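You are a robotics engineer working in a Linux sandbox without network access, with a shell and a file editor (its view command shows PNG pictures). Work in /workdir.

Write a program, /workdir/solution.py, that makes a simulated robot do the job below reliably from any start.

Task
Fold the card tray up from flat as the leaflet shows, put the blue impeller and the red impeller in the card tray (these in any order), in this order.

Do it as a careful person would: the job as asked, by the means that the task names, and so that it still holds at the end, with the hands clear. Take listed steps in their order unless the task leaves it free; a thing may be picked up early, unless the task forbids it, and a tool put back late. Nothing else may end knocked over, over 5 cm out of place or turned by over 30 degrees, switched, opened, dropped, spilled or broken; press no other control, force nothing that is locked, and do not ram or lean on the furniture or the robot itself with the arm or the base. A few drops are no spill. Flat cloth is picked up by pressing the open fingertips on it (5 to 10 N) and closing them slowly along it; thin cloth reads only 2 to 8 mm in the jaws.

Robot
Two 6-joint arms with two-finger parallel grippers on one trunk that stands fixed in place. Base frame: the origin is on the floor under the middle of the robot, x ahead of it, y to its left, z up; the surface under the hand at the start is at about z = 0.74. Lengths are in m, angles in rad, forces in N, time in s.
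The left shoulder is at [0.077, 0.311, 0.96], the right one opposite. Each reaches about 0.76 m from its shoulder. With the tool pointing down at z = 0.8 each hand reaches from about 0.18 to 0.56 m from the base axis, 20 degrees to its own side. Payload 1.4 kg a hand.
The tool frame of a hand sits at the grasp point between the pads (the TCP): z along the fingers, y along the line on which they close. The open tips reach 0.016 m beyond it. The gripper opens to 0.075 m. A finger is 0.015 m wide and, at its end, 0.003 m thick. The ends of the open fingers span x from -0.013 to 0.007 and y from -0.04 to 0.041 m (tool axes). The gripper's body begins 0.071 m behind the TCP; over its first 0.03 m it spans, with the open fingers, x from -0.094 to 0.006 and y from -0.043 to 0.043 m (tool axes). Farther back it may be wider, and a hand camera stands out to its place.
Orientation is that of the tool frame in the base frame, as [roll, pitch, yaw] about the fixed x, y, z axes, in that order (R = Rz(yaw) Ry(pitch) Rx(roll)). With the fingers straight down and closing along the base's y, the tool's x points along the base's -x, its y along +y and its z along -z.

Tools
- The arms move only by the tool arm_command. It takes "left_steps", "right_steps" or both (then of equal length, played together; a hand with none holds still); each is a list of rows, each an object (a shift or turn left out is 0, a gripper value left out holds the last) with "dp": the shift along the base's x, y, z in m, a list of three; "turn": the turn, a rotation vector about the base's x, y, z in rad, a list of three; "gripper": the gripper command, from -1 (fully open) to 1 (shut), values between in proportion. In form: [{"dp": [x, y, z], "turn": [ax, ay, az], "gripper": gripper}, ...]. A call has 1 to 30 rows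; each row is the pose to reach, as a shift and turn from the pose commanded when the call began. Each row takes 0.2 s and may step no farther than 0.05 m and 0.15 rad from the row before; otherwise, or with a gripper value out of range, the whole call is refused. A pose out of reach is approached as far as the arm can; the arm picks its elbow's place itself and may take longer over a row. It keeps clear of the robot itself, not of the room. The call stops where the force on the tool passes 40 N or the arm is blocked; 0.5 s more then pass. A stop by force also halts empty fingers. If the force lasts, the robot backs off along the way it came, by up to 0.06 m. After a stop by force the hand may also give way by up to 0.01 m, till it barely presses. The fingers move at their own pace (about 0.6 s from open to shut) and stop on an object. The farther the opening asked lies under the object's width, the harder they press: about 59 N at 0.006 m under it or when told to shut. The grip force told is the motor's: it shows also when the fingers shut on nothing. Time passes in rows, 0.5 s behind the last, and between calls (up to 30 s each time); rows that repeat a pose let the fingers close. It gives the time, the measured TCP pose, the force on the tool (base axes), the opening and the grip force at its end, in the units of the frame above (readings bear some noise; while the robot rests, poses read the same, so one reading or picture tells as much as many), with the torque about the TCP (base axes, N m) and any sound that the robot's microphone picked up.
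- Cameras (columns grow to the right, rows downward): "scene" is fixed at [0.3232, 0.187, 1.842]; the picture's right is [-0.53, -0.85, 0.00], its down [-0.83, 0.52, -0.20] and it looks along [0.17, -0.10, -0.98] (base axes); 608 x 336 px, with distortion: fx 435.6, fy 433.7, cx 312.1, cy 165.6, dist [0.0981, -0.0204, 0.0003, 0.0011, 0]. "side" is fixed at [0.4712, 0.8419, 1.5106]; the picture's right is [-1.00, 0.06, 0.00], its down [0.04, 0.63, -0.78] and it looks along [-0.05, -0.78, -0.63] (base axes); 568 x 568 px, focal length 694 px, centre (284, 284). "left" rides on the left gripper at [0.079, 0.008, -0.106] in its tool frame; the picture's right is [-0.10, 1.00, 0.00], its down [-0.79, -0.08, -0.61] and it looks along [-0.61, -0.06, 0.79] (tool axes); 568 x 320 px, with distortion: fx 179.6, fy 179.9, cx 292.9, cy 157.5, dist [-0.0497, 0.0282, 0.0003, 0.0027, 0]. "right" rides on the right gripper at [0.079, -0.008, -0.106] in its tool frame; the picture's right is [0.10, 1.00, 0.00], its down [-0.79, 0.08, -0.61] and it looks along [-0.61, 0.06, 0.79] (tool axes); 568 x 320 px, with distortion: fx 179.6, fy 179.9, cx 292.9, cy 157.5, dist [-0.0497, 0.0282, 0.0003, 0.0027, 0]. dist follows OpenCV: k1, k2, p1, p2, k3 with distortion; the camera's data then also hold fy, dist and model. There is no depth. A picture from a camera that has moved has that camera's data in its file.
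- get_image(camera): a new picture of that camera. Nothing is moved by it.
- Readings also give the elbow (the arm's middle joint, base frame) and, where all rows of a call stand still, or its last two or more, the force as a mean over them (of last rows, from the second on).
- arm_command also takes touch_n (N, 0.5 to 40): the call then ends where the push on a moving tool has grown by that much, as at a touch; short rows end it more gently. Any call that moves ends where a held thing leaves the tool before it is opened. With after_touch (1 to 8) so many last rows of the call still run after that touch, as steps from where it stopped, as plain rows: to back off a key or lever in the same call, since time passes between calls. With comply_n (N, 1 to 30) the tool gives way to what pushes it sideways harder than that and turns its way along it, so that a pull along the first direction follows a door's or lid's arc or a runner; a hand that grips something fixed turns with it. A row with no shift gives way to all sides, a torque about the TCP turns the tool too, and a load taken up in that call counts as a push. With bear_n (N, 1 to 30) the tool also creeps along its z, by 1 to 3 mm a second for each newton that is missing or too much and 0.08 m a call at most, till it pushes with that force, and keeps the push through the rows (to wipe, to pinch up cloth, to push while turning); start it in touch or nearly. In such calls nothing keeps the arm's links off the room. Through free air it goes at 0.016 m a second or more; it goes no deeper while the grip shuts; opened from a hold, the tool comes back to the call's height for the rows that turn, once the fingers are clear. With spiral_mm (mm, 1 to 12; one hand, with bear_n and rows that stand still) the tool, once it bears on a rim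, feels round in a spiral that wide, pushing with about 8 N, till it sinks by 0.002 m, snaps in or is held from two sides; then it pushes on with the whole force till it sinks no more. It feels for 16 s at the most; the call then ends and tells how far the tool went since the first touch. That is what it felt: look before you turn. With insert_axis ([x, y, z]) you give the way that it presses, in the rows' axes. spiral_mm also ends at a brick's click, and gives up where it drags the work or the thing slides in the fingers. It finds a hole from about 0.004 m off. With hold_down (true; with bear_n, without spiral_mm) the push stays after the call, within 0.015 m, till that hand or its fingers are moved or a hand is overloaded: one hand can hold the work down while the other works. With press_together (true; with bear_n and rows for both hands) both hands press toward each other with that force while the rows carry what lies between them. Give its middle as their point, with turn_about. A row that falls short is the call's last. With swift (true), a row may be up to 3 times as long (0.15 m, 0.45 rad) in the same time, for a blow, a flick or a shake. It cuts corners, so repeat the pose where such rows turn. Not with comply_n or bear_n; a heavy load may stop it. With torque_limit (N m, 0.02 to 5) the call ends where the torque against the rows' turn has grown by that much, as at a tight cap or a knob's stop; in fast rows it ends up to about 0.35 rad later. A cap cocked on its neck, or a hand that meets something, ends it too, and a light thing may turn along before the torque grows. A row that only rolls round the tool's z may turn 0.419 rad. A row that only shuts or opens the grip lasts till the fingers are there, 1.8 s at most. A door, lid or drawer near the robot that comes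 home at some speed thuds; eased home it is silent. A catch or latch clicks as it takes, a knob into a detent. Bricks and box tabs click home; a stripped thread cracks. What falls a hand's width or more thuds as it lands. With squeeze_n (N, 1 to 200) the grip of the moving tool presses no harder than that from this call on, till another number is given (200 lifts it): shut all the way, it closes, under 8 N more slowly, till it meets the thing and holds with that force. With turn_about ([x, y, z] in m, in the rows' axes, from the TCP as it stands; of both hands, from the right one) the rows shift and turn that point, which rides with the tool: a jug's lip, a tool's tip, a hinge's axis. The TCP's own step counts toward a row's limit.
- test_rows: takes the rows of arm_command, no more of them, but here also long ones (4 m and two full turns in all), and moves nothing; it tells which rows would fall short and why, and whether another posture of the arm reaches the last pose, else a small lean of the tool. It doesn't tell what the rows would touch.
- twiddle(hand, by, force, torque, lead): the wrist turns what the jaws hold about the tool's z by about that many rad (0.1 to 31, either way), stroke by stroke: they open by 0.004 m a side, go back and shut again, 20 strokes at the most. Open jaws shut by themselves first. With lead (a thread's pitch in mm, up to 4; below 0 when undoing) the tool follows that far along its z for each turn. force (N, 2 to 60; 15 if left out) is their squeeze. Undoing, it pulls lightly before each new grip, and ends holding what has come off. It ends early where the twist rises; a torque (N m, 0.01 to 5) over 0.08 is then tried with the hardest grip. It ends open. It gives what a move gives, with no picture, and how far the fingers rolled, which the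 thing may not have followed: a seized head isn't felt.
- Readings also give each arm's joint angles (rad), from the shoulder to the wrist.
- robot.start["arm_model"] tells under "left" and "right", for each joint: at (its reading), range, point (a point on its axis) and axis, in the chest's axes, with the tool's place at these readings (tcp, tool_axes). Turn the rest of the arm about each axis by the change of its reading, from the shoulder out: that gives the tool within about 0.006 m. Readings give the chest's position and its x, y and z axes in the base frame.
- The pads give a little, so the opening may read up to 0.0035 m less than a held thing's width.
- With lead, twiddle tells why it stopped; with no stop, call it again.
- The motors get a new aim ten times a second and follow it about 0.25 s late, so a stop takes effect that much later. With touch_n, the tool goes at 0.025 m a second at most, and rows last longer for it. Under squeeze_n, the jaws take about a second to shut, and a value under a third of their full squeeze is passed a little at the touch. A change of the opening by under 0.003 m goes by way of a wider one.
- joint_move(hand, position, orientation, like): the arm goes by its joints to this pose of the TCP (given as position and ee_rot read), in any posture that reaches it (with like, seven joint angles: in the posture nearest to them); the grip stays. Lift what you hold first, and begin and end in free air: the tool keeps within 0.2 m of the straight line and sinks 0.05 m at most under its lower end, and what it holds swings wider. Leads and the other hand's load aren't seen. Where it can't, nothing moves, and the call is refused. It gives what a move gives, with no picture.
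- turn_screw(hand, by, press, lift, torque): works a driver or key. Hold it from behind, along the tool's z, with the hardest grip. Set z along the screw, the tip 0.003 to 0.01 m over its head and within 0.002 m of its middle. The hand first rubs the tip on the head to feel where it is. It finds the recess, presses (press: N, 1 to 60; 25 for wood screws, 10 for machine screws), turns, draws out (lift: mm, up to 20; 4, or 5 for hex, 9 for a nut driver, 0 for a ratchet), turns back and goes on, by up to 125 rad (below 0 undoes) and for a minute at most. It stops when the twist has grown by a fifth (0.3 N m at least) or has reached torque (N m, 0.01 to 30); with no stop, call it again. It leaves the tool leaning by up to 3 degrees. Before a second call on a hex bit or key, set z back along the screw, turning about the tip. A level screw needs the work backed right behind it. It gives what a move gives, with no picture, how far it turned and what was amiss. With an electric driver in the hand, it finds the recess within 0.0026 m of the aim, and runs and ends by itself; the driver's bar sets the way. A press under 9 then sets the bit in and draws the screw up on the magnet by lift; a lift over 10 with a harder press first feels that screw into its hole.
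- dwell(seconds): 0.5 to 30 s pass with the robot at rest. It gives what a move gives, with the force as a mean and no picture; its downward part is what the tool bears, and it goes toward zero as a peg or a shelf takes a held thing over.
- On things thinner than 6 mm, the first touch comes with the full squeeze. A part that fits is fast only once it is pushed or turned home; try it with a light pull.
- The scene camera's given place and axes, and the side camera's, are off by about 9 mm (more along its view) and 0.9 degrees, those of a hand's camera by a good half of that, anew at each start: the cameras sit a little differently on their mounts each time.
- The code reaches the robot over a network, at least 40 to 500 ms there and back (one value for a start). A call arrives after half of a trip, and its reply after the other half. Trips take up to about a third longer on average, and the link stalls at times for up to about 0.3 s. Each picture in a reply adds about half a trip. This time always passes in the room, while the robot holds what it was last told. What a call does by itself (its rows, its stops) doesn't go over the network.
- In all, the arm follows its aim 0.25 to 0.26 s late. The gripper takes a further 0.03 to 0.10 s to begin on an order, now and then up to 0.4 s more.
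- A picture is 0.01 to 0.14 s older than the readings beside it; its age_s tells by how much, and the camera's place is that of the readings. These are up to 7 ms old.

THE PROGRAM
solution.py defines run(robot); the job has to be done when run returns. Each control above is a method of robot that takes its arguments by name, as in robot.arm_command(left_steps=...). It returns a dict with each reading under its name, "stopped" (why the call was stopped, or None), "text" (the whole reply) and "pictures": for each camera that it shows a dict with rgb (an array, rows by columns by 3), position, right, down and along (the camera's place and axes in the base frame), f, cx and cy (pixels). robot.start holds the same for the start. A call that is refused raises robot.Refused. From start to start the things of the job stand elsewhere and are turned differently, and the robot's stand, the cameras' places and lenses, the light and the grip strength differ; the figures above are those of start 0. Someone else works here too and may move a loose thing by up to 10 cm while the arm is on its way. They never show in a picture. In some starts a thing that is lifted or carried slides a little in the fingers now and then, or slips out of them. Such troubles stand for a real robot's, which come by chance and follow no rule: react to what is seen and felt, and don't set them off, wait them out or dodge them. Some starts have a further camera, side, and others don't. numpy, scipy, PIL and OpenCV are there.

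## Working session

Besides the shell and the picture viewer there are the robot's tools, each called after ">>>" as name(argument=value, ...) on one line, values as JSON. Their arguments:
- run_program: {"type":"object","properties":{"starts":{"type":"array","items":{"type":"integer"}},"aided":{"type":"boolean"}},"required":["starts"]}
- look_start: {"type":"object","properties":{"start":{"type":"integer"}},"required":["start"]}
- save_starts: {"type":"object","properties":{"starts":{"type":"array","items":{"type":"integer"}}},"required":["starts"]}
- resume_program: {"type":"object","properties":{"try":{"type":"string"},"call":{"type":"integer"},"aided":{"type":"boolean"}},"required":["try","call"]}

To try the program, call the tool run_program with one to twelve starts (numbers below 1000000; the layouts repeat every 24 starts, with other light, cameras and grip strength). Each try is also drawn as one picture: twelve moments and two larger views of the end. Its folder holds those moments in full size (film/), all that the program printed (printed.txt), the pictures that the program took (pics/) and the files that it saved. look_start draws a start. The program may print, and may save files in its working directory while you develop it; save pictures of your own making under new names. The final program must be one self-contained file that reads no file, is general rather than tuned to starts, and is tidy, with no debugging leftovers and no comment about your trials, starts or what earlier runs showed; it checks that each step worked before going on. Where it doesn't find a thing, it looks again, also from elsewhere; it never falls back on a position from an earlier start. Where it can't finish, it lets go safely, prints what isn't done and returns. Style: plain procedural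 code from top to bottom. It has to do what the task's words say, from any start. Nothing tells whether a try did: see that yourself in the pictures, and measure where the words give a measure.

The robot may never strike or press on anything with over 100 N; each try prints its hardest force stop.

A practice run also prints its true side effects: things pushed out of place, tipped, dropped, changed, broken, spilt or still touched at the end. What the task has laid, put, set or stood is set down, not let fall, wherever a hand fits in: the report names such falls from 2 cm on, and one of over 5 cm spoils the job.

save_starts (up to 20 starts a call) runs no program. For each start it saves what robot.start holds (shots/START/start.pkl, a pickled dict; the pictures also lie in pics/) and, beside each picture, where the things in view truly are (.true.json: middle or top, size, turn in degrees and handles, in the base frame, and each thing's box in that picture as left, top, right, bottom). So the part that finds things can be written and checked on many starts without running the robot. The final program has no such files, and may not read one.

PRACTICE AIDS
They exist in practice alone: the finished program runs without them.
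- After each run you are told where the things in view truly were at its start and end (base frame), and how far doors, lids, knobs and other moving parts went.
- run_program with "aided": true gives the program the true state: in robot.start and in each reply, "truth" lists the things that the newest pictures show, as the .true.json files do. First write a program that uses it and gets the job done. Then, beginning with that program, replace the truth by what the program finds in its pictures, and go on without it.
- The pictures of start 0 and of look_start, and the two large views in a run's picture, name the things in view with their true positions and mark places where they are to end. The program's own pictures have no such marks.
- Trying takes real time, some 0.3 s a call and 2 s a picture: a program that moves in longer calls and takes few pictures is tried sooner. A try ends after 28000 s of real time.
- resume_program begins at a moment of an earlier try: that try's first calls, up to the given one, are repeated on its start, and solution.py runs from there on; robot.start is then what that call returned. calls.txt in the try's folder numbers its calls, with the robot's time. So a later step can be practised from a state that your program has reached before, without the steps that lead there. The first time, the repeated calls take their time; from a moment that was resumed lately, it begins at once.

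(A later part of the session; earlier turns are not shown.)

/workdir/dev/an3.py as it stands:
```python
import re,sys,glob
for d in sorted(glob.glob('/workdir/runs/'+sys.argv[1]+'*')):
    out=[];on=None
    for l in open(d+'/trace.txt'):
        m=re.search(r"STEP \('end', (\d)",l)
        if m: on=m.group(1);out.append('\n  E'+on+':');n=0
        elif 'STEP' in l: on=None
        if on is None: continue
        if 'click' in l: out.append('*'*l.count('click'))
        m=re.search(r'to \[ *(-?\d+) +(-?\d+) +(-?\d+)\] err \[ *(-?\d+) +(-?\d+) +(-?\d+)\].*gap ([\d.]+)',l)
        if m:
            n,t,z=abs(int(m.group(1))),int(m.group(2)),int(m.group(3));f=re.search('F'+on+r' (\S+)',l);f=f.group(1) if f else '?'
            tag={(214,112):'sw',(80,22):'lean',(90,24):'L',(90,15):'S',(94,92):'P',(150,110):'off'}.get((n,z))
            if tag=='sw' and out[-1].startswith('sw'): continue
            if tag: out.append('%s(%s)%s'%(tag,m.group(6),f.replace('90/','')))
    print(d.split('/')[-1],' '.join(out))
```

```bash
cd /workdir; cat src/b_card.py src/c_map.py
```

```text
# ---------------------------------------------------------------- the card and the cameras
# The sides of the tray are numbered 0 to 3; 0 and 2 are its ends. In the frame
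# of a side, n points out of the tray and t along that side. The tray's state
# is one vector: x, y and yaw, then the angle of each crease.

WALL = {1: 3, 3: 4}
EAR = {(0, 1): 5, (0, -1): 6, (2, 1): 7, (2, -1): 8}  # by end, and by the sign of t
OUTER, TOP, INNER = {0: 9, 2: 10}, {0: 11, 2: 12}, {0: 13, 2: 14}
HALF_WIDTH, WALL_HEIGHT, EAR_CREASE = 61.5, 58.0, 94.9  # mm
OUTER_CREASE, TOP_CREASE, INNER_CREASE, FLAP_END = 98.2, 156.4, 163.1, 219.0


def side_axes(side):
    return rot(2, side * np.pi / 2)


def card_panels():
    """For each panel: its parent, a point and the axis of its crease, and its flat outline."""
    def panel(parent, side, outline):
        corners = np.c_[outline, np.zeros(len(outline))] @ side_axes(side).T / 1000
        return parent, corners[0], side_axes(side) @ [0, -1, 0], corners

    def strip(n0, t0, n1, t1):
        return [(n0, -t0), (n1, -t1), (n1, t1), (n0, t0)]

    panels = {2: panel(None, 0, strip(-OUTER_CREASE, HALF_WIDTH, OUTER_CREASE, HALF_WIDTH))}
    for side, index in WALL.items():
        panels[index] = panel(2, side, strip(HALF_WIDTH, EAR_CREASE, HALF_WIDTH + WALL_HEIGHT, EAR_CREASE))
    ear = np.array([(EAR_CREASE, 63.5), (152.5, 64.5), (152.5, 101), (127.5, 115.2), (EAR_CREASE, 117.7)])
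    for (end, sign), index in EAR.items():
        panels[index] = panel(WALL[(end + sign) % 4], end, (ear * [1, sign])[::sign])
    for end in (0, 2):
        panels[OUTER[end]] = panel(2, end, strip(OUTER_CREASE, 62.7, TOP_CREASE, 62.7))
        panels[TOP[end]] = panel(OUTER[end], end, strip(TOP_CREASE, 59.3, INNER_CREASE, 59.1))
        panels[INNER[end]] = panel(TOP[end], end, strip(INNER_CREASE, 59.1, FLAP_END, 55.7))
    return panels


def card_rim():
    """Points along the panels' edges: panel, flat place, outward normal, and whether it is a cut edge."""
    rim = []
    for index, (_, _, _, corners) in PANELS.items():
        for edge, (a, b) in enumerate(zip(corners, np.roll(corners, -1, 0))):
            count = int(np.linalg.norm(b - a) / 0.006)
            for point in np.linspace(a, b, count + 2)[1:-1]:
                tab = abs(point[0]) > 0.218 and 0.017 < abs(point[1]) < 0.047
                cut = index != 2 and edge < len(corners) - 1 and not (index in WALL.values() and edge != 1)
                if not tab:
                    rim.append((index, point, unit(np.cross(b - a, UP)), cut))
    return [np.array(column) for column in zip(*rim)]


PANELS = card_panels()
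RIM_PANEL, RIM_POINT, RIM_NORMAL, RIM_CUT = card_rim()


def panel_frames(tray):
    R, p = np.zeros((15, 3, 3)), np.zeros((15, 3))
    for index, (parent, point, axis, _) in PANELS.items():
        if parent is None:
            R[index], p[index] = rot(2, tray[2]), (tray[0], tray[1], TABLE + 0.0015)
        else:
            R[index] = R[parent] @ rot(int(abs(axis[1]) > 0.5), axis.sum() * tray[index])
            p[index] = p[parent] + (R[parent] - R[index]) @ point
    return R, p


def rim_points(tray, flat=RIM_POINT, panel=RIM_PANEL):
    R, p = panel_frames(tray)
    return apply(R[panel], flat) + p[panel]


def first_hit(tray, eye, points):
    """Where the rays from the eye first meet the card, as a share of the way to the points."""
    R, p = panel_frames(tray)
    first = np.full(len(points), np.inf)
    for index, (_, _, _, corners) in PANELS.items():
        start, way = (eye - p[index]) @ R[index], (points - eye) @ R[index]
        share = -start[2] / np.where(abs(way[:, 2]) < 1e-9, 1e-9, way[:, 2])
        normals = unit(np.cross(np.roll(corners, -1, 0) - corners, UP))
        inside = ((start + way * share[:, None]) @ normals.T < (corners * normals).sum(1) + 0.0012).all(1)
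        first = np.where(inside & (share > 0), np.minimum(first, share), first)
    return first


def project(view, points):
    local = (points - view['p']) @ view['R']
    depth = np.maximum(local[..., 2], 1e-3)
    x, y = local[..., 0] / depth, local[..., 1] / depth
    k1, k2, p1, p2, k3 = view['dist']
    r2 = np.minimum(x * x + y * y, 4)
    gain = 1 + r2 * (k1 + r2 * (k2 + r2 * k3))
    return np.stack([x * gain + 2 * p1 * x * y + p2 * (r2 + 2 * x * x),
                     y * gain + p1 * (r2 + 2 * y * y) + 2 * p2 * x * y], -1) * view['f'] + view['c']


def sample(image, pixels, outside=0.0):
    return map_coordinates(image, [pixels[..., 1], pixels[..., 0]], order=1, cval=outside)


def shifted(view, change):
    return {**view, 'p': view['p'] + change[:3], 'R': turn(change[3:6]) @ view['R']}


def camera_pose(hand, q, error):
    p, R = true_pose(hand, q, error)
    place, axes = S['mount'][hand]
    return p + R @ (place + error[9:12]), R @ turn(error[12:15]) @ axes


def picture_pose(picture):
    axes = np.array([picture['right'], picture['down'], picture['along']]).T
    return np.array(picture['position'], float), Rotation.from_matrix(axes).as_matrix()


def paint_hull(mask, view, points, value=0):
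    points = points[(points - view['p']) @ view['R'][:, 2] > 0.01]
    if len(points) > 2:
        cv2.fillConvexPoly(mask, cv2.convexHull(np.clip(project(view, points), -5000, 5000).astype(np.int32)), value)


def box_points(xs, ys, zs):
    return np.array(list(itertools.product(xs, ys, zs)), float)


def unhidden(view, camera):
    """Mask of the pixels that the robot does not cover."""
    mask = np.ones(view['rgb'].shape[:2], np.uint8)
    for hand in HANDS:
        p, R = true_pose(hand, S['now'][hand])
        y = finger_gap(hand) * 500
        for sign in (1, -1):
            finger = np.r_[box_points((-9, 8), (y - 2, y + 5), [18]), box_points((-60, 9), (y - 2, y + 25), [-55])]
            paint_hull(mask, view, p + finger * [1, sign, 1] @ R.T / 1000)
        paint_hull(mask, view, p + box_points((-97, 9), (-52, 52), (-55, -135)) @ R.T / 1000)
        if hand != camera:
            middles, radii = arm_balls(hand, S['now'][hand], 0)
            for middle, radius in zip(middles[8:], radii[8:]):
                paint_hull(mask, view, middle + 1.25 * radius * unit(box_points(*[(-1, 0, 1)] * 3)))
    if camera not in HANDS:
        paint_hull(mask, view, box_points((-0.16, 0.16), (-0.41, 0.41), (0.76, 0.83)))
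    return cv2.erode(mask, np.ones((7, 7), np.uint8), borderValue=0).astype(np.float32)


def make_view(camera, picture):
    """A picture with the camera's corrected pose and the colour planes used below."""
    p, R = picture_pose(picture)
    view = {'p': p, 'R': R, 'rgb': np.asarray(picture['rgb']), 'c': np.array([picture['cx'], picture['cy']]),
            'f': np.array([picture['f'], picture.get('fy', picture['f'])]), 'dist': picture.get('dist', [0] * 5)}
    if camera in HANDS:
        place, axes = S['mount'][camera]
        view['q'] = solve(camera, p - R @ axes.T @ place, R @ axes.T)[0]
        view['p'], view['R'] = camera_pose(camera, view['q'], S['error'][camera])
    else:
        view = shifted(view, S['error'][camera])
    view['log'] = np.log(cv2.GaussianBlur(view['rgb'].astype(np.float32), (0, 0), 0.6) + 6)
    view['tan'] = view['log'][..., 0] - view['log'][..., 2]
    view['free'] = unhidden(view, camera)
    return view


def contour(view, tray):
    """The card's visible edges: rim index, flat place, way outward, and whether the table lies behind."""
    R, p = panel_frames(tray)
    R, p = R[RIM_PANEL], p[RIM_PANEL]
    normal, face = apply(R, RIM_NORMAL), R[:, :, 2]
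    ray = apply(R, RIM_POINT) + p - view['p']
    out = unit(np.cross(np.cross(normal, face), ray))
    out *= np.sign((out * normal).sum(1))[:, None]
    flat = RIM_POINT + 0.0015 * np.sign((out * face).sum(1))[:, None] * UP
    points = apply(R, flat) + p
    far = np.linalg.norm(ray, axis=1)
    reach = np.maximum(0.005, 2.5 * far / view['f'][0])[:, None]
    behind = first_hit(tray, view['p'], points + out * reach)
    seen = (np.minimum(behind, first_hit(tray, view['p'], points + out * 0.002)) > 1 - 0.004 / far)
    seen &= ray @ view['R'][:, 2] > 0.03
    return np.flatnonzero(seen), flat[seen], out[seen], np.isinf(behind[seen])


def profiles(view, plane, points, out, offsets):
    """Values across the edges at these pixel offsets, with the edges' pixels and normals."""
    pixels = project(view, points)
    along = unit(project(view, points + 0.001 * unit(np.cross(out, points - view['p']))) - pixels)
    normal = along[:, ::-1] * [1, -1]
    normal *= np.sign(((project(view, points + 0.001 * out) - pixels) * normal).sum(1))[:, None]
    spots = pixels[:, None] + normal[:, None] * offsets[:, None]
    values = sum(sample(plane, spots + step * along[:, None]) for step in (-1, 0, 1)) / 3
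    return values, sample(view['free'], spots) > 0.99, pixels, normal


def search_tray(view, tray, xs, ys, yaws):
    """The pose on this grid at which the card's outline has most tan inside and least outside."""
    index, flat, out, bare = contour(view, tray)
    points = rim_points(tray, flat, RIM_PANEL[index])[bare][::3] - [tray[0], tray[1], 0]
    out = out[bare][::3] * 0.013
    tan = cv2.GaussianBlur(view['tan'], (0, 0), 0.004 * view['f'][0] / (view['p'][2] - TABLE))
    places = box_points(xs, ys, [0])
    best = (-np.inf, tray[:3])
    for yaw in yaws:
        spin = rot(2, yaw - tray[2]).T
        inner, outer = (project(view, places[:, None] + (points + sign * out) @ spin) for sign in (-1, 1))
        weight = sample(view['free'], inner) * sample(view['free'], outer)
        score = (np.clip(sample(tan, inner) - sample(tan, outer), -0.25, 0.25) * weight).mean(1)
        if score.max() > best[0]:
            best = (score.max(), np.r_[places[score.argmax(), :2], yaw])
    return np.r_[best[1], tray[3:]]


def match_edges(view, tray, width):
    """Look for the card's outline within so many pixels of where it is expected.

    Gives the rim's flat places and panels, the pixels found and the edges' normals, and how many were expected."""
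    index, flat, out, bare = contour(view, tray)
    flat, panel, out = flat[bare], RIM_PANEL[index][bare], out[bare]
    offsets = np.arange(-width - 2, width + 2.1, 0.5)
    tan, clear, pixels, normal = profiles(view, view['tan'], rim_points(tray, flat, panel), out, offsets)
    expected = clear[:, abs(offsets) <= 3].all(1)
    drop = (tan[:, :-4] - tan[:, 4:]) * (clear[:, :-4] & clear[:, 4:])
    offsets, rows = offsets[2:-2], np.arange(len(drop))
    peak = np.clip(np.argmax(drop * np.exp(-0.5 * (offsets / width)**2), 1), 1, len(offsets) - 2)
    a, b, c = drop[rows, peak - 1], drop[rows, peak], drop[rows, peak + 1]
    found = offsets[peak] + 0.25 * np.clip((a - c) / np.minimum(a - 2 * b + c, -1e-6), -2, 2)
    good = expected & (b > 0.07)
    return flat[good], panel[good], (pixels + normal * found[:, None])[good], normal[good], expected.sum()


def fit_outline(views, tray, spread, widths=(14, 10, 7, 5, 3, 3)):
    """Fit the tray's state and the cameras' pose, each within its spread, to the card's outline.

    Gives the state, the cameras' change, the information on that change, and
    the share of the expected outline that was found."""
    def misfit(x):
        R, p = panel_frames(x[:15])
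        return np.concatenate([((project(shifted(view, x[15:]), apply(R[panel], flat) + p[panel]) - target) * normal).sum(1)
                               for view, (flat, panel, target, normal, _) in zip(views, edges)])

    free = np.flatnonzero(spread > 0)
    start = np.r_[tray, np.zeros(6)]
    x = start.copy()
    for width in widths:
        edges = [match_edges(shifted(view, x[15:]), x[:15], width) for view in views]
        miss = misfit(x)
        if len(miss) < 20:
            return tray, np.zeros(6), np.zeros((6, 6)), 0.0
        J = np.stack([(misfit(x + 1e-5 * np.eye(21)[j]) - miss) / 1e-5 for j in free], 1)
        for _ in range(3):
            weight = 1 / (1 + (miss / max(0.6, width / 5))**2)
            information = J.T @ (J * weight[:, None])
            x[free] -= np.linalg.solve(information + np.diag(spread[free]**-2.0),
                                       J.T @ (weight * miss) + (x - start)[free] / spread[free]**2)
            miss = misfit(x)
    return x[:15], x[15:], information[-6:, -6:], (abs(miss) < 1.3).sum() / max(sum(edge[4] for edge in edges), 60)


def beyond(crease):
    """The panels that turn with a crease."""
    return [crease] + [other for child, panel in PANELS.items() if panel[0] == crease for other in beyond(child)]


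def edge_evidence(view, tray, panels):
    """How plainly the cut edges of these panels show in the picture: summed evidence, and the number of points."""
    rim, flat, out, bare = contour(view, tray)
    own = np.isin(RIM_PANEL[rim], panels) & (RIM_CUT[rim] | bare)
    points, offsets = rim_points(tray, flat[own], RIM_PANEL[rim][own]), np.arange(-2.0, 2.1)
    tan, clear, _, _ = profiles(view, view['tan'], points, out[own], offsets)
    light = profiles(view, view['log'][..., 1], points, out[own], offsets)[0]
    edge = np.where(bare[own], (tan[:, :3] - tan[:, 2:]).max(1), abs(light[:, :3] - light[:, 2:]).max(1))
    clear = clear.all(1)
    return (np.clip(edge, 0, 0.2) - 0.06)[clear].sum(), clear.sum()


def scan_creases(views, trays, creases, choices):
    """Of these choices (degrees), the angles of the creases that suit the pictures best; each has its own state of the tray."""
    scores = []
    for angles in choices:
        evidence = np.zeros(2)
        for view, tray in zip(views, trays):
            trial = tray.copy()
            trial[creases] = np.radians(angles)
            evidence += edge_evidence(view, trial, beyond(np.min(creases)))
        scores.append(evidence[0] / (evidence[1] + 15) - 0.015 * np.mean(abs(trial - trays[0])[creases]))
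    return np.radians(choices[int(np.argmax(scores))])

# ---------------------------------------------------------------- the table and what stands on it

CELL = 0.005
MAP_X, MAP_Y = np.arange(0.05, 1.05, CELL), np.arange(-0.75, 0.75, CELL)
MAP_POINTS = box_points(MAP_X, MAP_Y, [TABLE]).reshape(len(MAP_X), len(MAP_Y), 3)
LEAFLET_HALF_WIDTH, LEAFLET_DEPTH, LEAFLET_HEIGHT = 0.21, 0.193, 0.265
IMPELLER = ((0.0, 0.028), (0.008, 0.028), (0.027, 0.017), (0.028, 0.0055), (0.047, 0.0055))  # height, radius


def map_value(grid, points):
    i = np.clip(((points[..., 0] - MAP_X[0]) / CELL + 0.5).astype(int), 0, len(MAP_X) - 1)
    j = np.clip(((points[..., 1] - MAP_Y[0]) / CELL + 0.5).astype(int), 0, len(MAP_Y) - 1)
    return grid[i, j]


def depth_in(mask):
    return cv2.distanceTransform(mask.astype(np.uint8), cv2.DIST_L2, 5) * CELL


def table_colour(view, tray):
    """Logarithmic colour of the table around the card."""
    index, flat, out, bare = contour(view, tray)
    pixels = project(view, (rim_points(tray, flat, RIM_PANEL[index]) + 0.015 * out)[bare])
    pixels = pixels[sample(view['free'], pixels) > 0.99]
    return np.array([np.median(sample(view['log'][..., c], pixels)) for c in range(3)])


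def find_leaflet(view, tray):
    """The middle of the leaflet's front foot and the way it faces: a bright, leaning sheet on the grey table."""
    white = np.clip(view['log'].min(-1) - table_colour(view, tray).min(), 0, 0.3) * view['free']
    slope = np.array([-LEAFLET_DEPTH / 2, 0, LEAFLET_HEIGHT]) / np.hypot(LEAFLET_DEPTH / 2, LEAFLET_HEIGHT)
    ts, ups = np.linspace(-0.2, 0.2, 17)[:, None] * [0, 1, 0], np.linspace(0.015, 0.15, 6)[:, None] * slope
    edge = np.array([0, LEAFLET_HALF_WIDTH, 0])
    inner = np.r_[ts + 0.009 * slope, ups + 0.955 * edge, ups - 0.955 * edge]
    outer = np.r_[ts + [0.009, 0, 0], ups + 1.05 * edge, ups - 1.05 * edge]
    places = box_points(np.arange(0.35, 0.95, 0.008), np.arange(-0.5, 0.5, 0.008), [TABLE])
    best = (0, None)
    for yaw in np.radians(np.arange(100, 260, 3)):
        ahead = (tray[:2] - places[:, :2]) @ [np.cos(yaw), np.sin(yaw)]
        near = places[(ahead > 0.09) & (np.linalg.norm(places[:, :2] - tray[:2], axis=1) < 0.45)]
        pixels = [project(view, near[:, None] + points @ rot(2, yaw).T) for points in (inner, outer)]
        score = ((sample(white, pixels[0]) - sample(white, pixels[1])) * sample(view['free'], pixels[1])).mean(1)
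        if len(near) and score.max() > best[0]:
            best = (score.max(), np.r_[near[score.argmax(), :2], yaw])
    return best[1] if best[0] > 0.04 else None


def leaflet_distance(points):
    x, y, yaw = S['leaflet']
    local = (points - [x, y, TABLE]) @ rot(2, yaw)
    half = LEAFLET_DEPTH / 2
    slant = ((abs(local[..., 0] + half) - half) * LEAFLET_HEIGHT + local[..., 2] * half) / np.hypot(half, LEAFLET_HEIGHT)
    beyond = np.maximum(abs(local[..., 1]) - LEAFLET_HALF_WIDTH, local[..., 2] - LEAFLET_HEIGHT)
    return np.where((slant > 0) & (beyond > 0), np.hypot(slant, beyond), np.maximum(slant, beyond))


def colour_mask(view, colour):
    red, green, blue = np.moveaxis(view['log'], -1, 0)
    if colour == 'red':
        return (red - green > 0.55) & (red - green > 2.2 * (green - blue))
    return (blue - red > 0.3) & (blue - green > 0.12)


def impeller_mask(view, place):
    mask = np.zeros(view['rgb'].shape[:2], np.uint8)
    circle = rot(2, np.linspace(0, 2 * np.pi, 25))[:, :, 0]
    rings = [project(view, place + height * UP + radius * circle) for height, radius in IMPELLER]
    for pair in zip(rings, rings[1:]):
        corners = np.clip(np.concatenate(pair), -2000, 2000)
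        cv2.fillConvexPoly(mask, cv2.convexHull(np.round(corners * 16).astype(np.int32)), 1, shift=4)
    return mask > 0


def find_impeller(view, colour, near, within):
    """Where the impeller of that colour stands near a place, and how well its outline fits; None if unseen."""
    count, labels, stats, middles = cv2.connectedComponentsWithStats(colour_mask(view, colour).astype(np.uint8))
    free, best = view['free'] > 0.5, None
    for label in range(1, count):
        if stats[label, cv2.CC_STAT_AREA] < 30:
            continue
        ray = view['R'] @ np.r_[(middles[label] - view['c']) / view['f'], 1]
        place = view['p'] + ray * (TABLE + 0.015 - view['p'][2]) / min(ray[2], -0.05) - 0.015 * UP
        if np.linalg.norm(place[:2] - near[:2]) > within + 0.05:
            continue
        blob, match = (labels == label) & free, 0
        for _ in range(5):
            model = impeller_mask(view, place) & free
            if min(model.sum(), blob.sum()) < 20:
                break
            match = (model & blob).sum() / (model | blob).sum() * min(1, 1.6 * model.sum() / impeller_mask(view, place).sum())
            slope = (project(view, place + 0.001 * np.eye(3)[:2]) - project(view, place)).T / 0.001
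            miss = (np.argwhere(blob).mean(0) - np.argwhere(model).mean(0))[::-1]
            place = place + np.r_[np.linalg.lstsq(slope, miss, rcond=None)[0], 0]
        if match > 0.4 and np.linalg.norm(place[:2] - near[:2]) < within and (best is None or match > best[1]):
            best = (place, match)
    return best


def map_table(view, tray):
    """Chart how far each spot lies inside the table's edge, and how far from things that stand on the table."""
    pixels = project(view, MAP_POINTS)
    colour = np.stack([sample(view['log'][..., c], pixels) for c in range(3)], -1) - table_colour(view, tray)
    free, sheet = view['free'].copy(), box_points((0.015, -LEAFLET_DEPTH), (-0.225, 0.225), [0])
    sheet = np.r_[sheet, box_points([-LEAFLET_DEPTH / 2], (-0.235, 0.235), [LEAFLET_HEIGHT + 0.015])]
    paint_hull(free, view, sheet @ rot(2, S['leaflet'][2]).T + [*S['leaflet'][:2], TABLE])
    seen = sample(free, pixels) > 0.99
    card = np.isfinite(first_hit(tray, view['p'], MAP_POINTS.reshape(-1, 3))).reshape(seen.shape)
    contrast = np.median((colour[..., 0] - colour[..., 2])[card & seen])
    grey = seen & (np.ptp(colour, axis=-1) < 0.4 * contrast) & (colour[..., 1] > -0.55) & (colour[..., 1] < 0.3)
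    _, labels = cv2.connectedComponents(cv2.morphologyEx(grey.astype(np.uint8), cv2.MORPH_OPEN, np.ones((5, 5))))
    around = labels[(depth_in(~card) < 0.04) & (labels > 0)]
    top = np.isin(labels, np.flatnonzero(np.bincount(around) > 0.1 * len(around)))
    top &= np.linalg.norm(MAP_POINTS[..., :2] - tray[:2], axis=-1) < 0.6
    table = np.zeros(seen.shape, np.uint8)
    cv2.fillConvexPoly(table, cv2.convexHull(np.argwhere(top)[:, ::-1].astype(np.int32)), 1)
    S['inside'] = depth_in(table) - depth_in(1 - table)
    clutter = seen & ~grey & (S['inside'] > 0.015) & (depth_in(~card) > 0.012)
    for name in COLOURS:
        if name in S['impeller']:
            shadow = cv2.dilate(impeller_mask(view, S['impeller'][name]).astype(np.float32), np.ones((13, 13)))
            clutter &= sample(shadow, pixels) == 0
    S['clutter'] = depth_in(1 - cv2.morphologyEx(clutter.astype(np.uint8), cv2.MORPH_OPEN, np.ones((3, 3))))
```

```bash
cd /workdir; cat src/a_kin.py src/z_debug.py; cat dev/build.py dev/steps.sh dev/tr.sh dev/fl.sh dev/sub.py
```

```text
"""Fold the card tray as the leaflet shows, then put both impellers into it.

Lengths are in metres and angles in radians, except in the hand paths, which
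are written in millimetres and degrees in the frame of one side of the tray.
"""
import collections
import itertools
import re

import cv2
import numpy as np
from scipy.ndimage import map_coordinates
from scipy.optimize import least_squares
from scipy.spatial.transform import Rotation

HANDS = ('left', 'right')
COLOURS = ('blue', 'red')
OTHER = {'left': 'right', 'right': 'left'}
TABLE = 0.74
UP = np.array([0.0, 0.0, 1.0])

S = {}  # all that the program knows about the robot and the things


class Trouble(Exception):
    """A step did not go as it should."""


# ---------------------------------------------------------------- the arms

SHOULDER = {'left': np.array([0.06, 0.3, 0.96]), 'right': np.array([0.06, -0.3, 0.96])}
UPPER_ARM, FOREARM, FOREARM_BEND = 0.264, np.hypot(0.245, 0.06), np.arctan2(0.06, 0.245)
LINKS = np.array([[0, 0, 0], [0.02, 0, 0], [0, 0, 0.264], [0.245, 0, 0.06], [0, 0, -0.074], [0, 0, 0]])
AXES = (2, 1, 1, 1, 0, 2)
ZERO = np.array([0, 0, np.pi / 2, np.pi / 2, 0, 0])
WRIST = np.array([-0.044, 0, -0.1663])  # in the tool frame
DOWN = np.diag([-1.0, 1.0, -1.0])
LOW = np.array([-2.5, -1.5359, 0.0349, -1.5359, -1.5359, -2.0595])
HIGH = np.array([2.5, 2.0595, 3.0543, 1.5359, 1.5359, 2.0595])
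STIFFNESS = np.array([80, 80, 80, 10, 10, 10.0])
STICTION = np.array([0.005, 0.015, 0.010, 0.009, 0.008, 0.008])
SAG = np.array([0, 0.0007, 0.0003, 0.009, 0.009, 0])  # bending that the motors don't read, rad per N m
MASSES = ((1, (0, 0, 0.13), 1.47), (2, (0.12, 0, 0.055), 0.98), (3, (0, 0, -0.05), 0.47),
          (4, (0, 0, -0.01), 0.4), (5, (0, 0, -0.07), 0.7))
# Errors of an arm: joint offsets, place of its foot, shift and turn of its camera, share of sag.
ARM_ERROR = np.array([0.02] * 3 + [0.035] * 3 + [0.003] * 3 + [0.005, 0.004, 0.006] + [0.008] * 3 + [0.3])


def sind(a):
    return np.sin(np.radians(a))


def cosd(a):
    return np.cos(np.radians(a))


def unit(v):
    return v / (np.linalg.norm(v, axis=-1, keepdims=True) + 1e-12)


def rot(axis, angle):
    c, s = np.cos(angle), np.sin(angle)
    i, j = (axis + 1) % 3, (axis + 2) % 3
    R = np.zeros(np.shape(angle) + (3, 3))
    R[..., axis, axis], R[..., i, i], R[..., j, j], R[..., i, j], R[..., j, i] = 1, c, c, -s, s
    return R


def turn(vector):
    return Rotation.from_rotvec(vector).as_matrix()


def turn_between(R0, R1):
    return Rotation.from_matrix(R1 @ np.swapaxes(R0, -1, -2)).as_rotvec()


def apply(R, v):
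    return (R @ np.asarray(v, float)[..., None])[..., 0]


def facing(yaw, pitch, roll=0):
    """Fingers down, the hand heading along yaw with its tips pitched ahead (degrees)."""
    return rot(2, np.radians(yaw)) @ rot(1, -np.radians(pitch)) @ rot(0, np.radians(roll)) @ DOWN


def links(hand, q):
    """Place and axes of each joint, and last of the tool."""
    p, R, frames = SHOULDER[hand], np.eye(3), []
    for j in range(6):
        p = p + R @ LINKS[j]
        R = R @ rot(AXES[j], q[..., j] - ZERO[j])
        frames.append((p, R))
    return frames + [(p - R @ DOWN @ WRIST, R @ DOWN)]


def solve(hand, p, R, least_spare=0.0):
    """Joint angles for a tool pose, and the length that the arm has to spare."""
    w = p + R @ WRIST - SHOULDER[hand]
    yaw = np.arctan2(w[..., 1], w[..., 0])
    M = rot(2, -yaw) @ R @ DOWN
    pitch = np.arctan2(M[..., 0, 2], M[..., 2, 2])
    r = np.hypot(w[..., 0], w[..., 1]) - 0.02 + 0.074 * np.sin(pitch)
    z = w[..., 2] + 0.074 * np.cos(pitch)
    spare = UPPER_ARM + FOREARM - np.hypot(r, z)
    d = UPPER_ARM + FOREARM - np.maximum(spare, least_spare)
    lift = np.arctan2(r, z) - np.arccos(np.clip((UPPER_ARM**2 + d * d - FOREARM**2) / (2 * UPPER_ARM * d), -1, 1))
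    elbow = np.arccos(np.clip((d * d - UPPER_ARM**2 - FOREARM**2) / (2 * UPPER_ARM * FOREARM), -1, 1)) + FOREARM_BEND
    q = [yaw, lift, elbow, pitch - lift - elbow + np.pi,
         -np.arcsin(np.clip(M[..., 1, 2], -1, 1)), np.arctan2(M[..., 1, 0], M[..., 1, 1])]
    return np.stack(q, -1), spare


def jacobian(hand, q, tip):
    frames = links(hand, q)
    point = frames[6][0] + frames[6][1] @ tip
    return np.array([np.cross(R[:, axis], point - p) for (p, R), axis in zip(frames, AXES)]).T


def joint_error(hand, q, error):
    """How far the joints truly stand from their readings."""
    frames = links(hand, q)
    weight = np.zeros(q.shape)
    for link, centre, mass in MASSES:
        for j in range(1, min(link, 4) + 1):
            lever = frames[link][0] + frames[link][1] @ centre - frames[j][0]
            axis = frames[j][1][..., AXES[j]]
            weight[..., j] += 9.81 * mass * (axis[..., 1] * lever[..., 0] - axis[..., 0] * lever[..., 1])
    return error[:6] + (1 + error[15]) * SAG * weight


def true_pose(hand, q, error=None):
    error = S['error'][hand] if error is None else error
    p, R = links(hand, q + joint_error(hand, q, error))[6]
    return p + error[6:9], R


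def true_joints(hand, p, R):
    """The readings at which the tool truly has this pose."""
    error = S['error'][hand]
    q, spare = solve(hand, p - error[6:9], R, 0.0015)
    q = q - joint_error(hand, q, error)
    if np.any(spare < -0.015) or np.any(q < LOW) or np.any(q > HIGH):
        raise Trouble(f'the {hand} hand cannot reach there')
    return q


def read_pose(hand, reply):
    return np.array(reply[hand + '_position']), Rotation.from_euler('xyz', reply[hand + '_ee_rot']).as_matrix()


def hand_balls(p, R, gap):
    """Balls that cover a hand: their middles and radii."""
    balls = np.array([[-2, 0, 10, 7], [-2, 0, 10, 7], [-20, 6, -30, 22], [-20, -6, -30, 22],
                      [-84, 36, -83, 14], [-84, -36, -83, 14], [-4, 36, -83, 14], [-4, -36, -83, 14],
                      [82, 0, -110, 20], [-44, 0, -120, 42], [-44, 0, -180, 45]]) / 1000
    opening = np.multiply.outer(gap, np.outer([0.5, -0.5, 0.5, -0.5] + [0] * 7, [0, 1, 0]))
    return p[..., None, :] + (balls[:, :3] + opening) @ np.swapaxes(R, -1, -2), balls[:, 3]


def arm_balls(hand, q, gap):
    frames = links(hand, q)
    middles, radii = hand_balls(*true_pose(hand, q), gap)
    arm = np.concatenate([np.linspace(frames[j][0], frames[j + 1][0], n) for j, n in ((1, 7), (2, 7), (3, 2))])
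    return np.concatenate([middles, arm]), np.concatenate([radii, np.full(len(arm), 0.05)])




# ================================================================ development only
import pickle, time, traceback
np.set_printoptions(precision=3, suppress=True, linewidth=220)
LOG = []
TRACE = open('trace.txt', 'w')
SHORT = {'front wall': 'F', 'back wall': 'B', 'left front ear': 'lf', 'left back ear': 'lb', 'right front ear': 'rf', 'right back ear': 'rb', 'left outer wall': 'Lo', 'left wall top': 'Lt', 'left inner wall': 'Li', 'right outer wall': 'Ro', 'right wall top': 'Rt', 'right inner wall': 'Ri'}


def truth_state(things, near):
    d = {x['name']: x for x in things or []}
    if 'card tray' not in d:
        return None
    c = d['card tray']
    a = np.radians(c['yaw'])
    if 'card tray right outer wall' in d and 'card tray left outer wall' in d:
        v = np.array(d['card tray right outer wall']['pivot']) - d['card tray left outer wall']['pivot']
        a = np.arctan2(v[1], v[0])
    a = near + (a - near + np.pi / 2) % np.pi - np.pi / 2
    x = np.r_[c['centre'][:2], a, np.full(12, np.nan)]
    for name, t in d.items():
        if 'now' not in t:
            continue
        u, v, _ = (np.array(t['centre'] if 'ear' not in name else t['pivot']) - c['centre']) @ rot(2, a)
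        end = 0 if u > 0 else 2
        if 'ear' in name: i = EAR[(end, int(np.sign(u * v)))]
        elif 'outer' in name: i = OUTER[end]
        elif 'top' in name: i = TOP[end]
        elif 'inner' in name: i = INNER[end]
        else: i = WALL[1 if ((np.array(t['pivot']) - c['centre']) @ rot(2, a))[1] > 0 else 3]
        x[i] = np.radians(t['now'])
    return x


def tray_text(x):
    if x is None:
        return ''
    a = ['%d' % round(v) if np.isfinite(v) else '?' for v in np.degrees(x[3:])]
    return '@%.0f,%.0f,%.1f W %s/%s E0 %s/%s E2 %s/%s F0 %s/%s/%s F2 %s/%s/%s' % (x[0] * 1000, x[1] * 1000, np.degrees(x[2]), *a[:6], a[6], a[8], a[10], a[7], a[9], a[11])


def snapshot():
    return pickle.loads(pickle.dumps({k: tuple(v) if k == 'holder' and v else v for k, v in S.items() if k not in ('robot', 'reply', 'clutter', 'inside')}))


class Recorder:
    def __init__(self, robot):
        self.robot, self.start, self.Refused, self.calls, self.truth, self.clock = robot, robot.start, robot.Refused, 0, robot.start.get('truth'), robot.start['clock']

    def __getattr__(self, name):
        def call(**kw):
            r = getattr(self.robot, name)(**kw)
            self.calls += 1
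            self.clock = r.get('clock', self.clock)
            self.truth = (self.truth or []) + (r.get('truth') or []) if name == 'get_image' else r.get('truth')
            LOG.append({'call': self.calls, 'name': name, 'reply': r, 'S': snapshot(), 'kw': kw, 'cpu': time.process_time(), 'wall': time.time()})
            extra = [l for l in r['text'].split('\n') if not l.startswith(('left_', 'right_', 'chest', 'clock', 'right joints', 'left joints', 'truth', 'stops so far', 'picture'))]
            if extra and name != 'get_image':
                print('   **', str(extra)[:230], file=TRACE)
            return r
        return call


def true_tray():
    return truth_state(S['robot'].truth, S['tray'][2])


def traced(name, after=None):
    inner = globals()[name]

    def outer(*args, **kw):
        result = inner(*args, **kw)
        after(result, *args, **kw)
        return result
    globals()[name] = outer


def say(*words):
    print('#%d t%.0f' % (S['robot'].calls, S['robot'].clock), *words, flush=True, file=TRACE)


def played(_, hand, keys, *a, **kw):
    import inspect
    k = keys[-1]
    p, R = tool_now(hand)
    back = rot(2, -S['tray'][2])
    J, w = jacobian(hand, S['now'][hand], k['tip']), 1 / (STICTION * STIFFNESS)
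    F = np.linalg.lstsq(J.T * w[:, None], STIFFNESS * (S['sent'][hand] - S['now'][hand] - S['lead'][hand]) * w, rcond=None)[0]
    f = inspect.stack()[2]
    say(hand[0], f.function, 'to', np.round(back @ (k['p'] - [*S['tray'][:2], TABLE]) * 1000).astype(int), 'err', np.round(back @ (p + R @ k['tip'] - k['p']) * 1000).astype(int),
        'F', np.round(back @ F).astype(int), 'gap %.1f/%.0f' % (finger_gap(hand) * 1000, S['reply'][hand + '_finger_force']), tray_text(true_tray()))


traced('play', played)
traced('sight_blank', lambda r, hand, view: say('sight', hand, r is not None))
traced('fit_arms', lambda r, *a: say('arms', tray_text(S['tray']), 'true', tray_text(true_tray())[:18], '\n   ', np.round(S['error']['left'] / ARM_ERROR, 1), '\n   ', np.round(S['error']['right'] / ARM_ERROR, 1)))
traced('survey', lambda r, *a: say('survey', S['leaflet'], S['impeller'], S['error']['scene'], S['error']['side']))
MARKS, LOOKS, RESUME = [], [], None
USE_TRUTH = False
real_track = track_tray


def track_tray(views):
    guess, changed, quality = S['tray'].copy(), list(S['doubt']), 1
    truth = true_tray()
    if truth is None or not USE_TRUTH:
        tray, quality = real_track(views)
    else:
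        tray = np.where(np.isnan(truth), guess, truth)
        tray[:3] += S['offset']
        near, _, _, quality = fit_outline(views[:1], tray, spread_of(0.004, 0.02), (6, 4, 3, 3))
        tray = near if quality > 0.4 else tray
    LOOKS.append({'call': S['robot'].calls, 'count': len(views), 'guess': guess, 'changed': changed, 'truth': truth, 'tray': tray})
    if truth is not None:
        S.setdefault('offset', tray[:3] - truth[:3])
        d = tray - truth - np.r_[S['offset'], np.zeros(12)]
        say('LOOK q%.2f' % quality, np.round(d[:3] * [1000, 1000, 57.3]).astype(int), {i: (int(np.degrees(tray[i])), int(np.degrees(truth[i]))) for i in range(3, 15) if abs(d[i]) > 0.12}, '| true', tray_text(truth))
    else:
        say('LOOK q%.2f' % quality, tray_text(tray))
    return tray, quality


traced('best_pose', lambda r, start, grip, needs: say('best_pose', grip[0], np.round(r[0] * [1000, 1000, 57.3]), round(r[1] * 1000)))
traced('fly', lambda r, hand, *a: say('fly', hand, tray_text(true_tray())))
traced('find_impeller', lambda r, view, colour, *a: r and r[1] < 0.75 and say('impeller', colour, r))
traced('set_down', lambda r, *a: say('set down', a))
plain_persist = persist


def persist(name, step, *details):
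    def marked(*a):
        MARKS.append((S['robot'].calls, name, snapshot()))
        say('==== STEP', name)
        try:
            ok = step(*a)
        except Trouble as t:
            say('TROUBLE', t, [f.name for f in traceback.extract_tb(t.__traceback__)][1:])
            raise
        say('==== ->', ok)
        return ok
    marked.__name__ = step.__name__
    if name not in S['done']:
        plain_persist(name, marked, *details)
        if name == STOP_AFTER:
            raise Trouble('stop')


STOP_AFTER = None
plain_begin = begin


def begin(robot):
    if RESUME is None:
        return plain_begin(robot)
    import base64, zlib
    S.clear()
    S.update(pickle.loads(zlib.decompress(base64.b64decode(RESUME))), robot=robot)
    robot.calls = S.pop('calls')
    S.setdefault('doubt', [])
    S['done'].add('calibrated')
    S['holder'] = S['holder'] and Stance(*S['holder'])
    note({**S.pop('last reply'), **robot.start})


plain_run = run


def run(robot):
    t0 = time.time()
    try:
        plain_run(Recorder(robot))
    except SystemExit:
        pass
    except Exception:
        traceback.print_exc()
    finally:
        print('t %.0f' % S['robot'].clock, len(S['done']), {k: v for k, v in S['tried'].items() if v > 1})
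        say('end; wall %.0f s, cpu %.0f s' % (time.time() - t0, time.process_time()), time.strftime('%H:%M:%S'))
        pickle.dump({'log': LOG, 'start': robot.start, 'maps': {k: S.get(k) for k in ('clutter', 'inside')}, 'S': snapshot(), 'marks': MARKS, 'looks': LOOKS}, open('log.pkl', 'wb'))
"""build.py [NAME=value ...] [resume RUN CALL]"""
import sys,glob,pickle,zlib,base64
src=''.join(open(f).read() for f in sorted(glob.glob('/workdir/src/[a-z]_*.py')))
a=sys.argv[1:]
if 'resume' in a:
    i=a.index('resume');run,call=a[i+1],int(a[i+2]);a=a[:i]+a[i+3:]
    d=glob.glob(f'/workdir/runs/{run}*');assert len(d)==1,d
    L=pickle.load(open(d[0]+'/log.pkl','rb'))
    m=[m for m in L['marks'] if m[0]==call][0]
    last=[x for x in L['log'] if x['call']<=call and x['name']!='get_image']
    rep={k:v for k,v in (last[-1]['reply'] if last else L['start']).items() if k not in('pictures','truth')}
    S={**m[2],**L['maps'],'calls':call,'last reply':rep}
    src+='\nRESUME = %r\n'%base64.b64encode(zlib.compress(pickle.dumps(S)))
    print(d[0],m[1])
src+='\n'+'\n'.join(open(x).read() if x.endswith('.py') else x for x in a)+'\n'
open('/workdir/solution.py','w').write(src)
compile(src,'s','exec')
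for d in /workdir/runs/$1*; do echo -n "$(basename $d): "; grep "STEP\|TROUBLE" $d/trace.txt | sed "s/ t[0-9]* ==== STEP//; s/ t[0-9]* TROUBLE.*/!/; s/[(),' ]//g; s/^#\([0-9]*\)/\1:/" | tr '\n' ' '; echo; done
# tr.sh RUN from to  : trace lines with calls in range
awk -v a=$2 -v b=$3 '/^#/{n=substr($1,2)+0} n>=a && n<=b' /workdir/runs/$1*/trace.txt | grep -v "^    \[\|sight\| impeller " | sed 's/ F0 0\/0\/0//g; s/ F2 0\/0\/0//g; s/ E0 0\/0//g; s/ E2 0\/0//g; s/\[ */[/g; s/  */ /g; s/move to //' | cut -c1-${4:-170}
bash /workdir/dev/tr.sh $1 $2 $3 220 | grep -v "fly\|best_pose" | sed 's/ |.*//; s/@[0-9,.-]* //g; s/ E[02] [0-9?]*.[0-9?]*//g; s/ F2 -\?[0-3].[0-3].[0-3]$//g; s/ F0 90.[78].\/9. F2/ F2/; s/ W [0-9?]*.[0-9?]*//; s/ t[0-9]* / /' | cut -c1-130
def sub(f,*pairs):
    s=open('/workdir/src/'+f).read()
    for a,b in zip(pairs[::2],pairs[1::2]):
        assert s.count(a)==1,(f,a,s.count(a))
        s=s.replace(a,b)
    open('/workdir/src/'+f,'w').write(s)
def between(f,a,b,new):
    s=open('/workdir/src/'+f).read();i=s.index(a);j=s.index(b,i) if b else len(s)
    open('/workdir/src/'+f,'w').write(s[:i]+new+s[j:])
```

```bash
cd /workdir; ls runs | tail -15; bash dev/fl.sh 050 0 9999 | tail -40; echo; python3 dev/an3.py 048 | head -40
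```

```text
045_start16
046_start16
047_start16
048_start0
048_start1
048_start2
048_start3
048_start4
048_start5
048_start6
048_start7
048_start8
048_start9
049_start9
050_start0
#310 ==== STEP ('end', 2)
#311 r [-55 68 33] err [-1 1 0] F [0 0 1] gap 36.0/0 F0 90/80/99
#312 r [-55 81 93] err [0 0 1] F [0 0 0] gap 36.0/0 F0 90/80/99
#317 LOOK q0.90 [-1 1 0] {5: (81, 89)}
#318 l [55 63 78] err [-1 -1 4] F [0 0 -1] gap 41.9/0 F0 90/80/99
#319 l [55 62 33] err [1 1 -3] F [1 0 3] gap 2.0/59 F0 90/80/99
#320 l slide to [46 56 33] err [0 2 -2] F [1 0 2] gap 2.0/59 F0 90/80/99
#321 l [55 67 33] err [1 1 -2] F [1 1 -3] gap 2.0/59 F0 90/80/99
#322 l [55 63 33] err [2 2 -2] F [0 0 -15] gap 2.0/59 F0 90/80/99
#326 LOOK q0.77 [0 -1 -1] {5: (80, 89), 9: (101, 89)}
#327 r [-240 0 45] err [-1 -2 0] F [0 1 1] gap 70.0/0 F0 90/80/99
#328 l [61 65 40] err [2 2 -1] F [0 0 0] gap 2.0/59 F0 90/80/99
#329 r [-192 0 14] err [0 1 1] F [0 0 1] gap 70.0/0 F0 90/80/99
#330 l [55 63 33] err [4 -1 -2] F [0 0 -15] gap 2.0/59 F2 13/7/6
#331 r [-214 0 112] err [0 2 -1] F [0 0 0] gap 50.2/0 F2 39/6/1
#334 LOOK q0.65 [-1 0 -1] {6: (82, 89), 9: (110, 89)}
#335 r [-214 0 112] err [1 2 -1] F [0 0 0] gap 50.2/0 F2 39/6/1
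#336 r [-60 0 37] err [11 -1 5] F [0 -1 -3] gap 50.2/0 F2 90/99/17
#337 r [-80 0 22] err [6 -4 4] F [-1 0 -1] gap 30.4/9 F2 90/98/60
#338 r [-90 0 24] err [0 -5 7] F [1 -1 -5] gap 8.3/52 F2 90/59/121
#339 r [-90 0 26] err [0 -5 5] F [0 0 -2] gap 8.9/10 F2 90/60/119
#340 r [-90 0 24] err [0 -5 6] F [1 0 -7] gap 8.9/10 F2 90/63/117
 ** ['heard: click, click']
#341 r [-90 0 20] err [0 -5 4] F [0 0 -9] gap 9.2/8 F2 90/81/99
#342 r [-90 0 16] err [0 -5 3] F [0 0 -9] gap 9.2/7 F2 90/82/99
#343 r [-90 0 12] err [0 -6 2] F [0 1 -8] gap 9.2/7 F2 90/82/99
#344 r [-90 0 14] err [1 -5 0] F [0 1 1] gap 9.2/7 F2 90/82/99
#345 r [-79 0 16] err [-2 1 0] F [0 0 0] gap 30.4/0 F2 90/81/98
#346 r [-150 0 110] err [0 1 0] F [0 0 -1] gap 74.9/0 F2 90/81/98
#346 end; wall 146 s, cpu 4 s 00:27:25

048_start0 
  E0: sw(-3)40/1/1 lean(5)99/59 off(0)78/101 ** P(2)80/99 
  E2: sw(-2)38/8/1 lean(4)98/58 L(8)59/121 S(0)70/110 S(-8)72/108 off(0)70/107 P(2)70/107 P(0)70/106 P(1)70/106 
  E2: P(2)50/55/64 P(0)50/56/64 P(2)49/56/64 
  E2: P(1)39/56/58 P(0)30/56/64 P(-1)30/56/64
048_start1 
  E0: sw(-3)39/1/1 lean(2)94/67 L(6)59/121 S(-6)75/105 S(-8)79/101 off(-3)79/100 ** P(-3)81/99 
  E2: sw(-1)5/32/-1 lean(-2)5/32/-1 L(0)5/32/-1 S(-7)5/32/-1 S(-8)5/32/-1 off(-2)5/32/-1 P(0)5/32/-1 P(1)4/32/-1 P(1)4/32/-1 
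  E2: P(0)4/32/-1 P(1)4/32/-1 P(1)4/32/-1 
  E2: P(2)4/32/-1 P(-2)4/32/-1 P(1)4/32/-1
048_start2 
  E0: sw(-2)40/1/1 lean(4)99/58 L(8)59/121 S(2)72/108 S(-5)77/104 off(0)77/102 ** P(1)80/99 
  E2: sw(-4)39/1/1 lean(4)99/59 L(8)59/121 S(0)72/109 S(-6)78/102 off(1)78/101 ** P(2)80/99
048_start3 
  E0: sw(-4)40/1/1 lean(5)99/58 off(1)79/100 ** P(0)80/99 
  E2: sw(-4)39/2/1 lean(1)97/62 L(5)59/121 S(-1)73/108 S(-7)73/107 off(0)74/105 ** P(1)80/99
048_start4 
  E0: sw(-1)39/1/1 lean(7)99/54 L(11)59/120 S(4)79/102 ** S(-8)82/99 off(0)81/98 
  E2: sw(-3)40/1/1 lean(2)99/59 L(5)59/121 S(-3)76/104 ** S(-10)81/100 off(-3)80/99
048_start5 
  E0: sw(-1)40/1/1 lean(5)99/57 off(0)74/105 ** P(0)80/99 
  E2: sw(-1)40/1/1 lean(5)99/58 off(0)78/101 ** P(0)80/99
048_start6 
  E0: sw(-5)40/1/1 lean(3)99/60 L(7)59/120 S(0)76/105 S(-9)80/101 off(-1)79/100 ** P(2)80/99 
  E2: sw(-2)40/1/1 lean(1)89/89/74 L(5)59/121 S(-2)80/101 ** S(-7)82/99 off(-1)82/98
048_start7 
  E0: sw(-3)39/1/1 lean(6)98/56 off(2)77/102 ** P(2)80/99 
  E2: sw(-2)40/1/1 lean(3)99/60 L(7)58/121 S(-1)72/108 S(0)72/108 off(-1)74/105 ** P(3)80/99
048_start8 
  E0: sw(-3)39/1/1 lean(4)99/60 off(1)79/100 ** P(1)80/99 
  E2: sw(2)39/1/1 lean(6)89/72 off(5)78/101 ** P(4)80/99
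048_start9 
```

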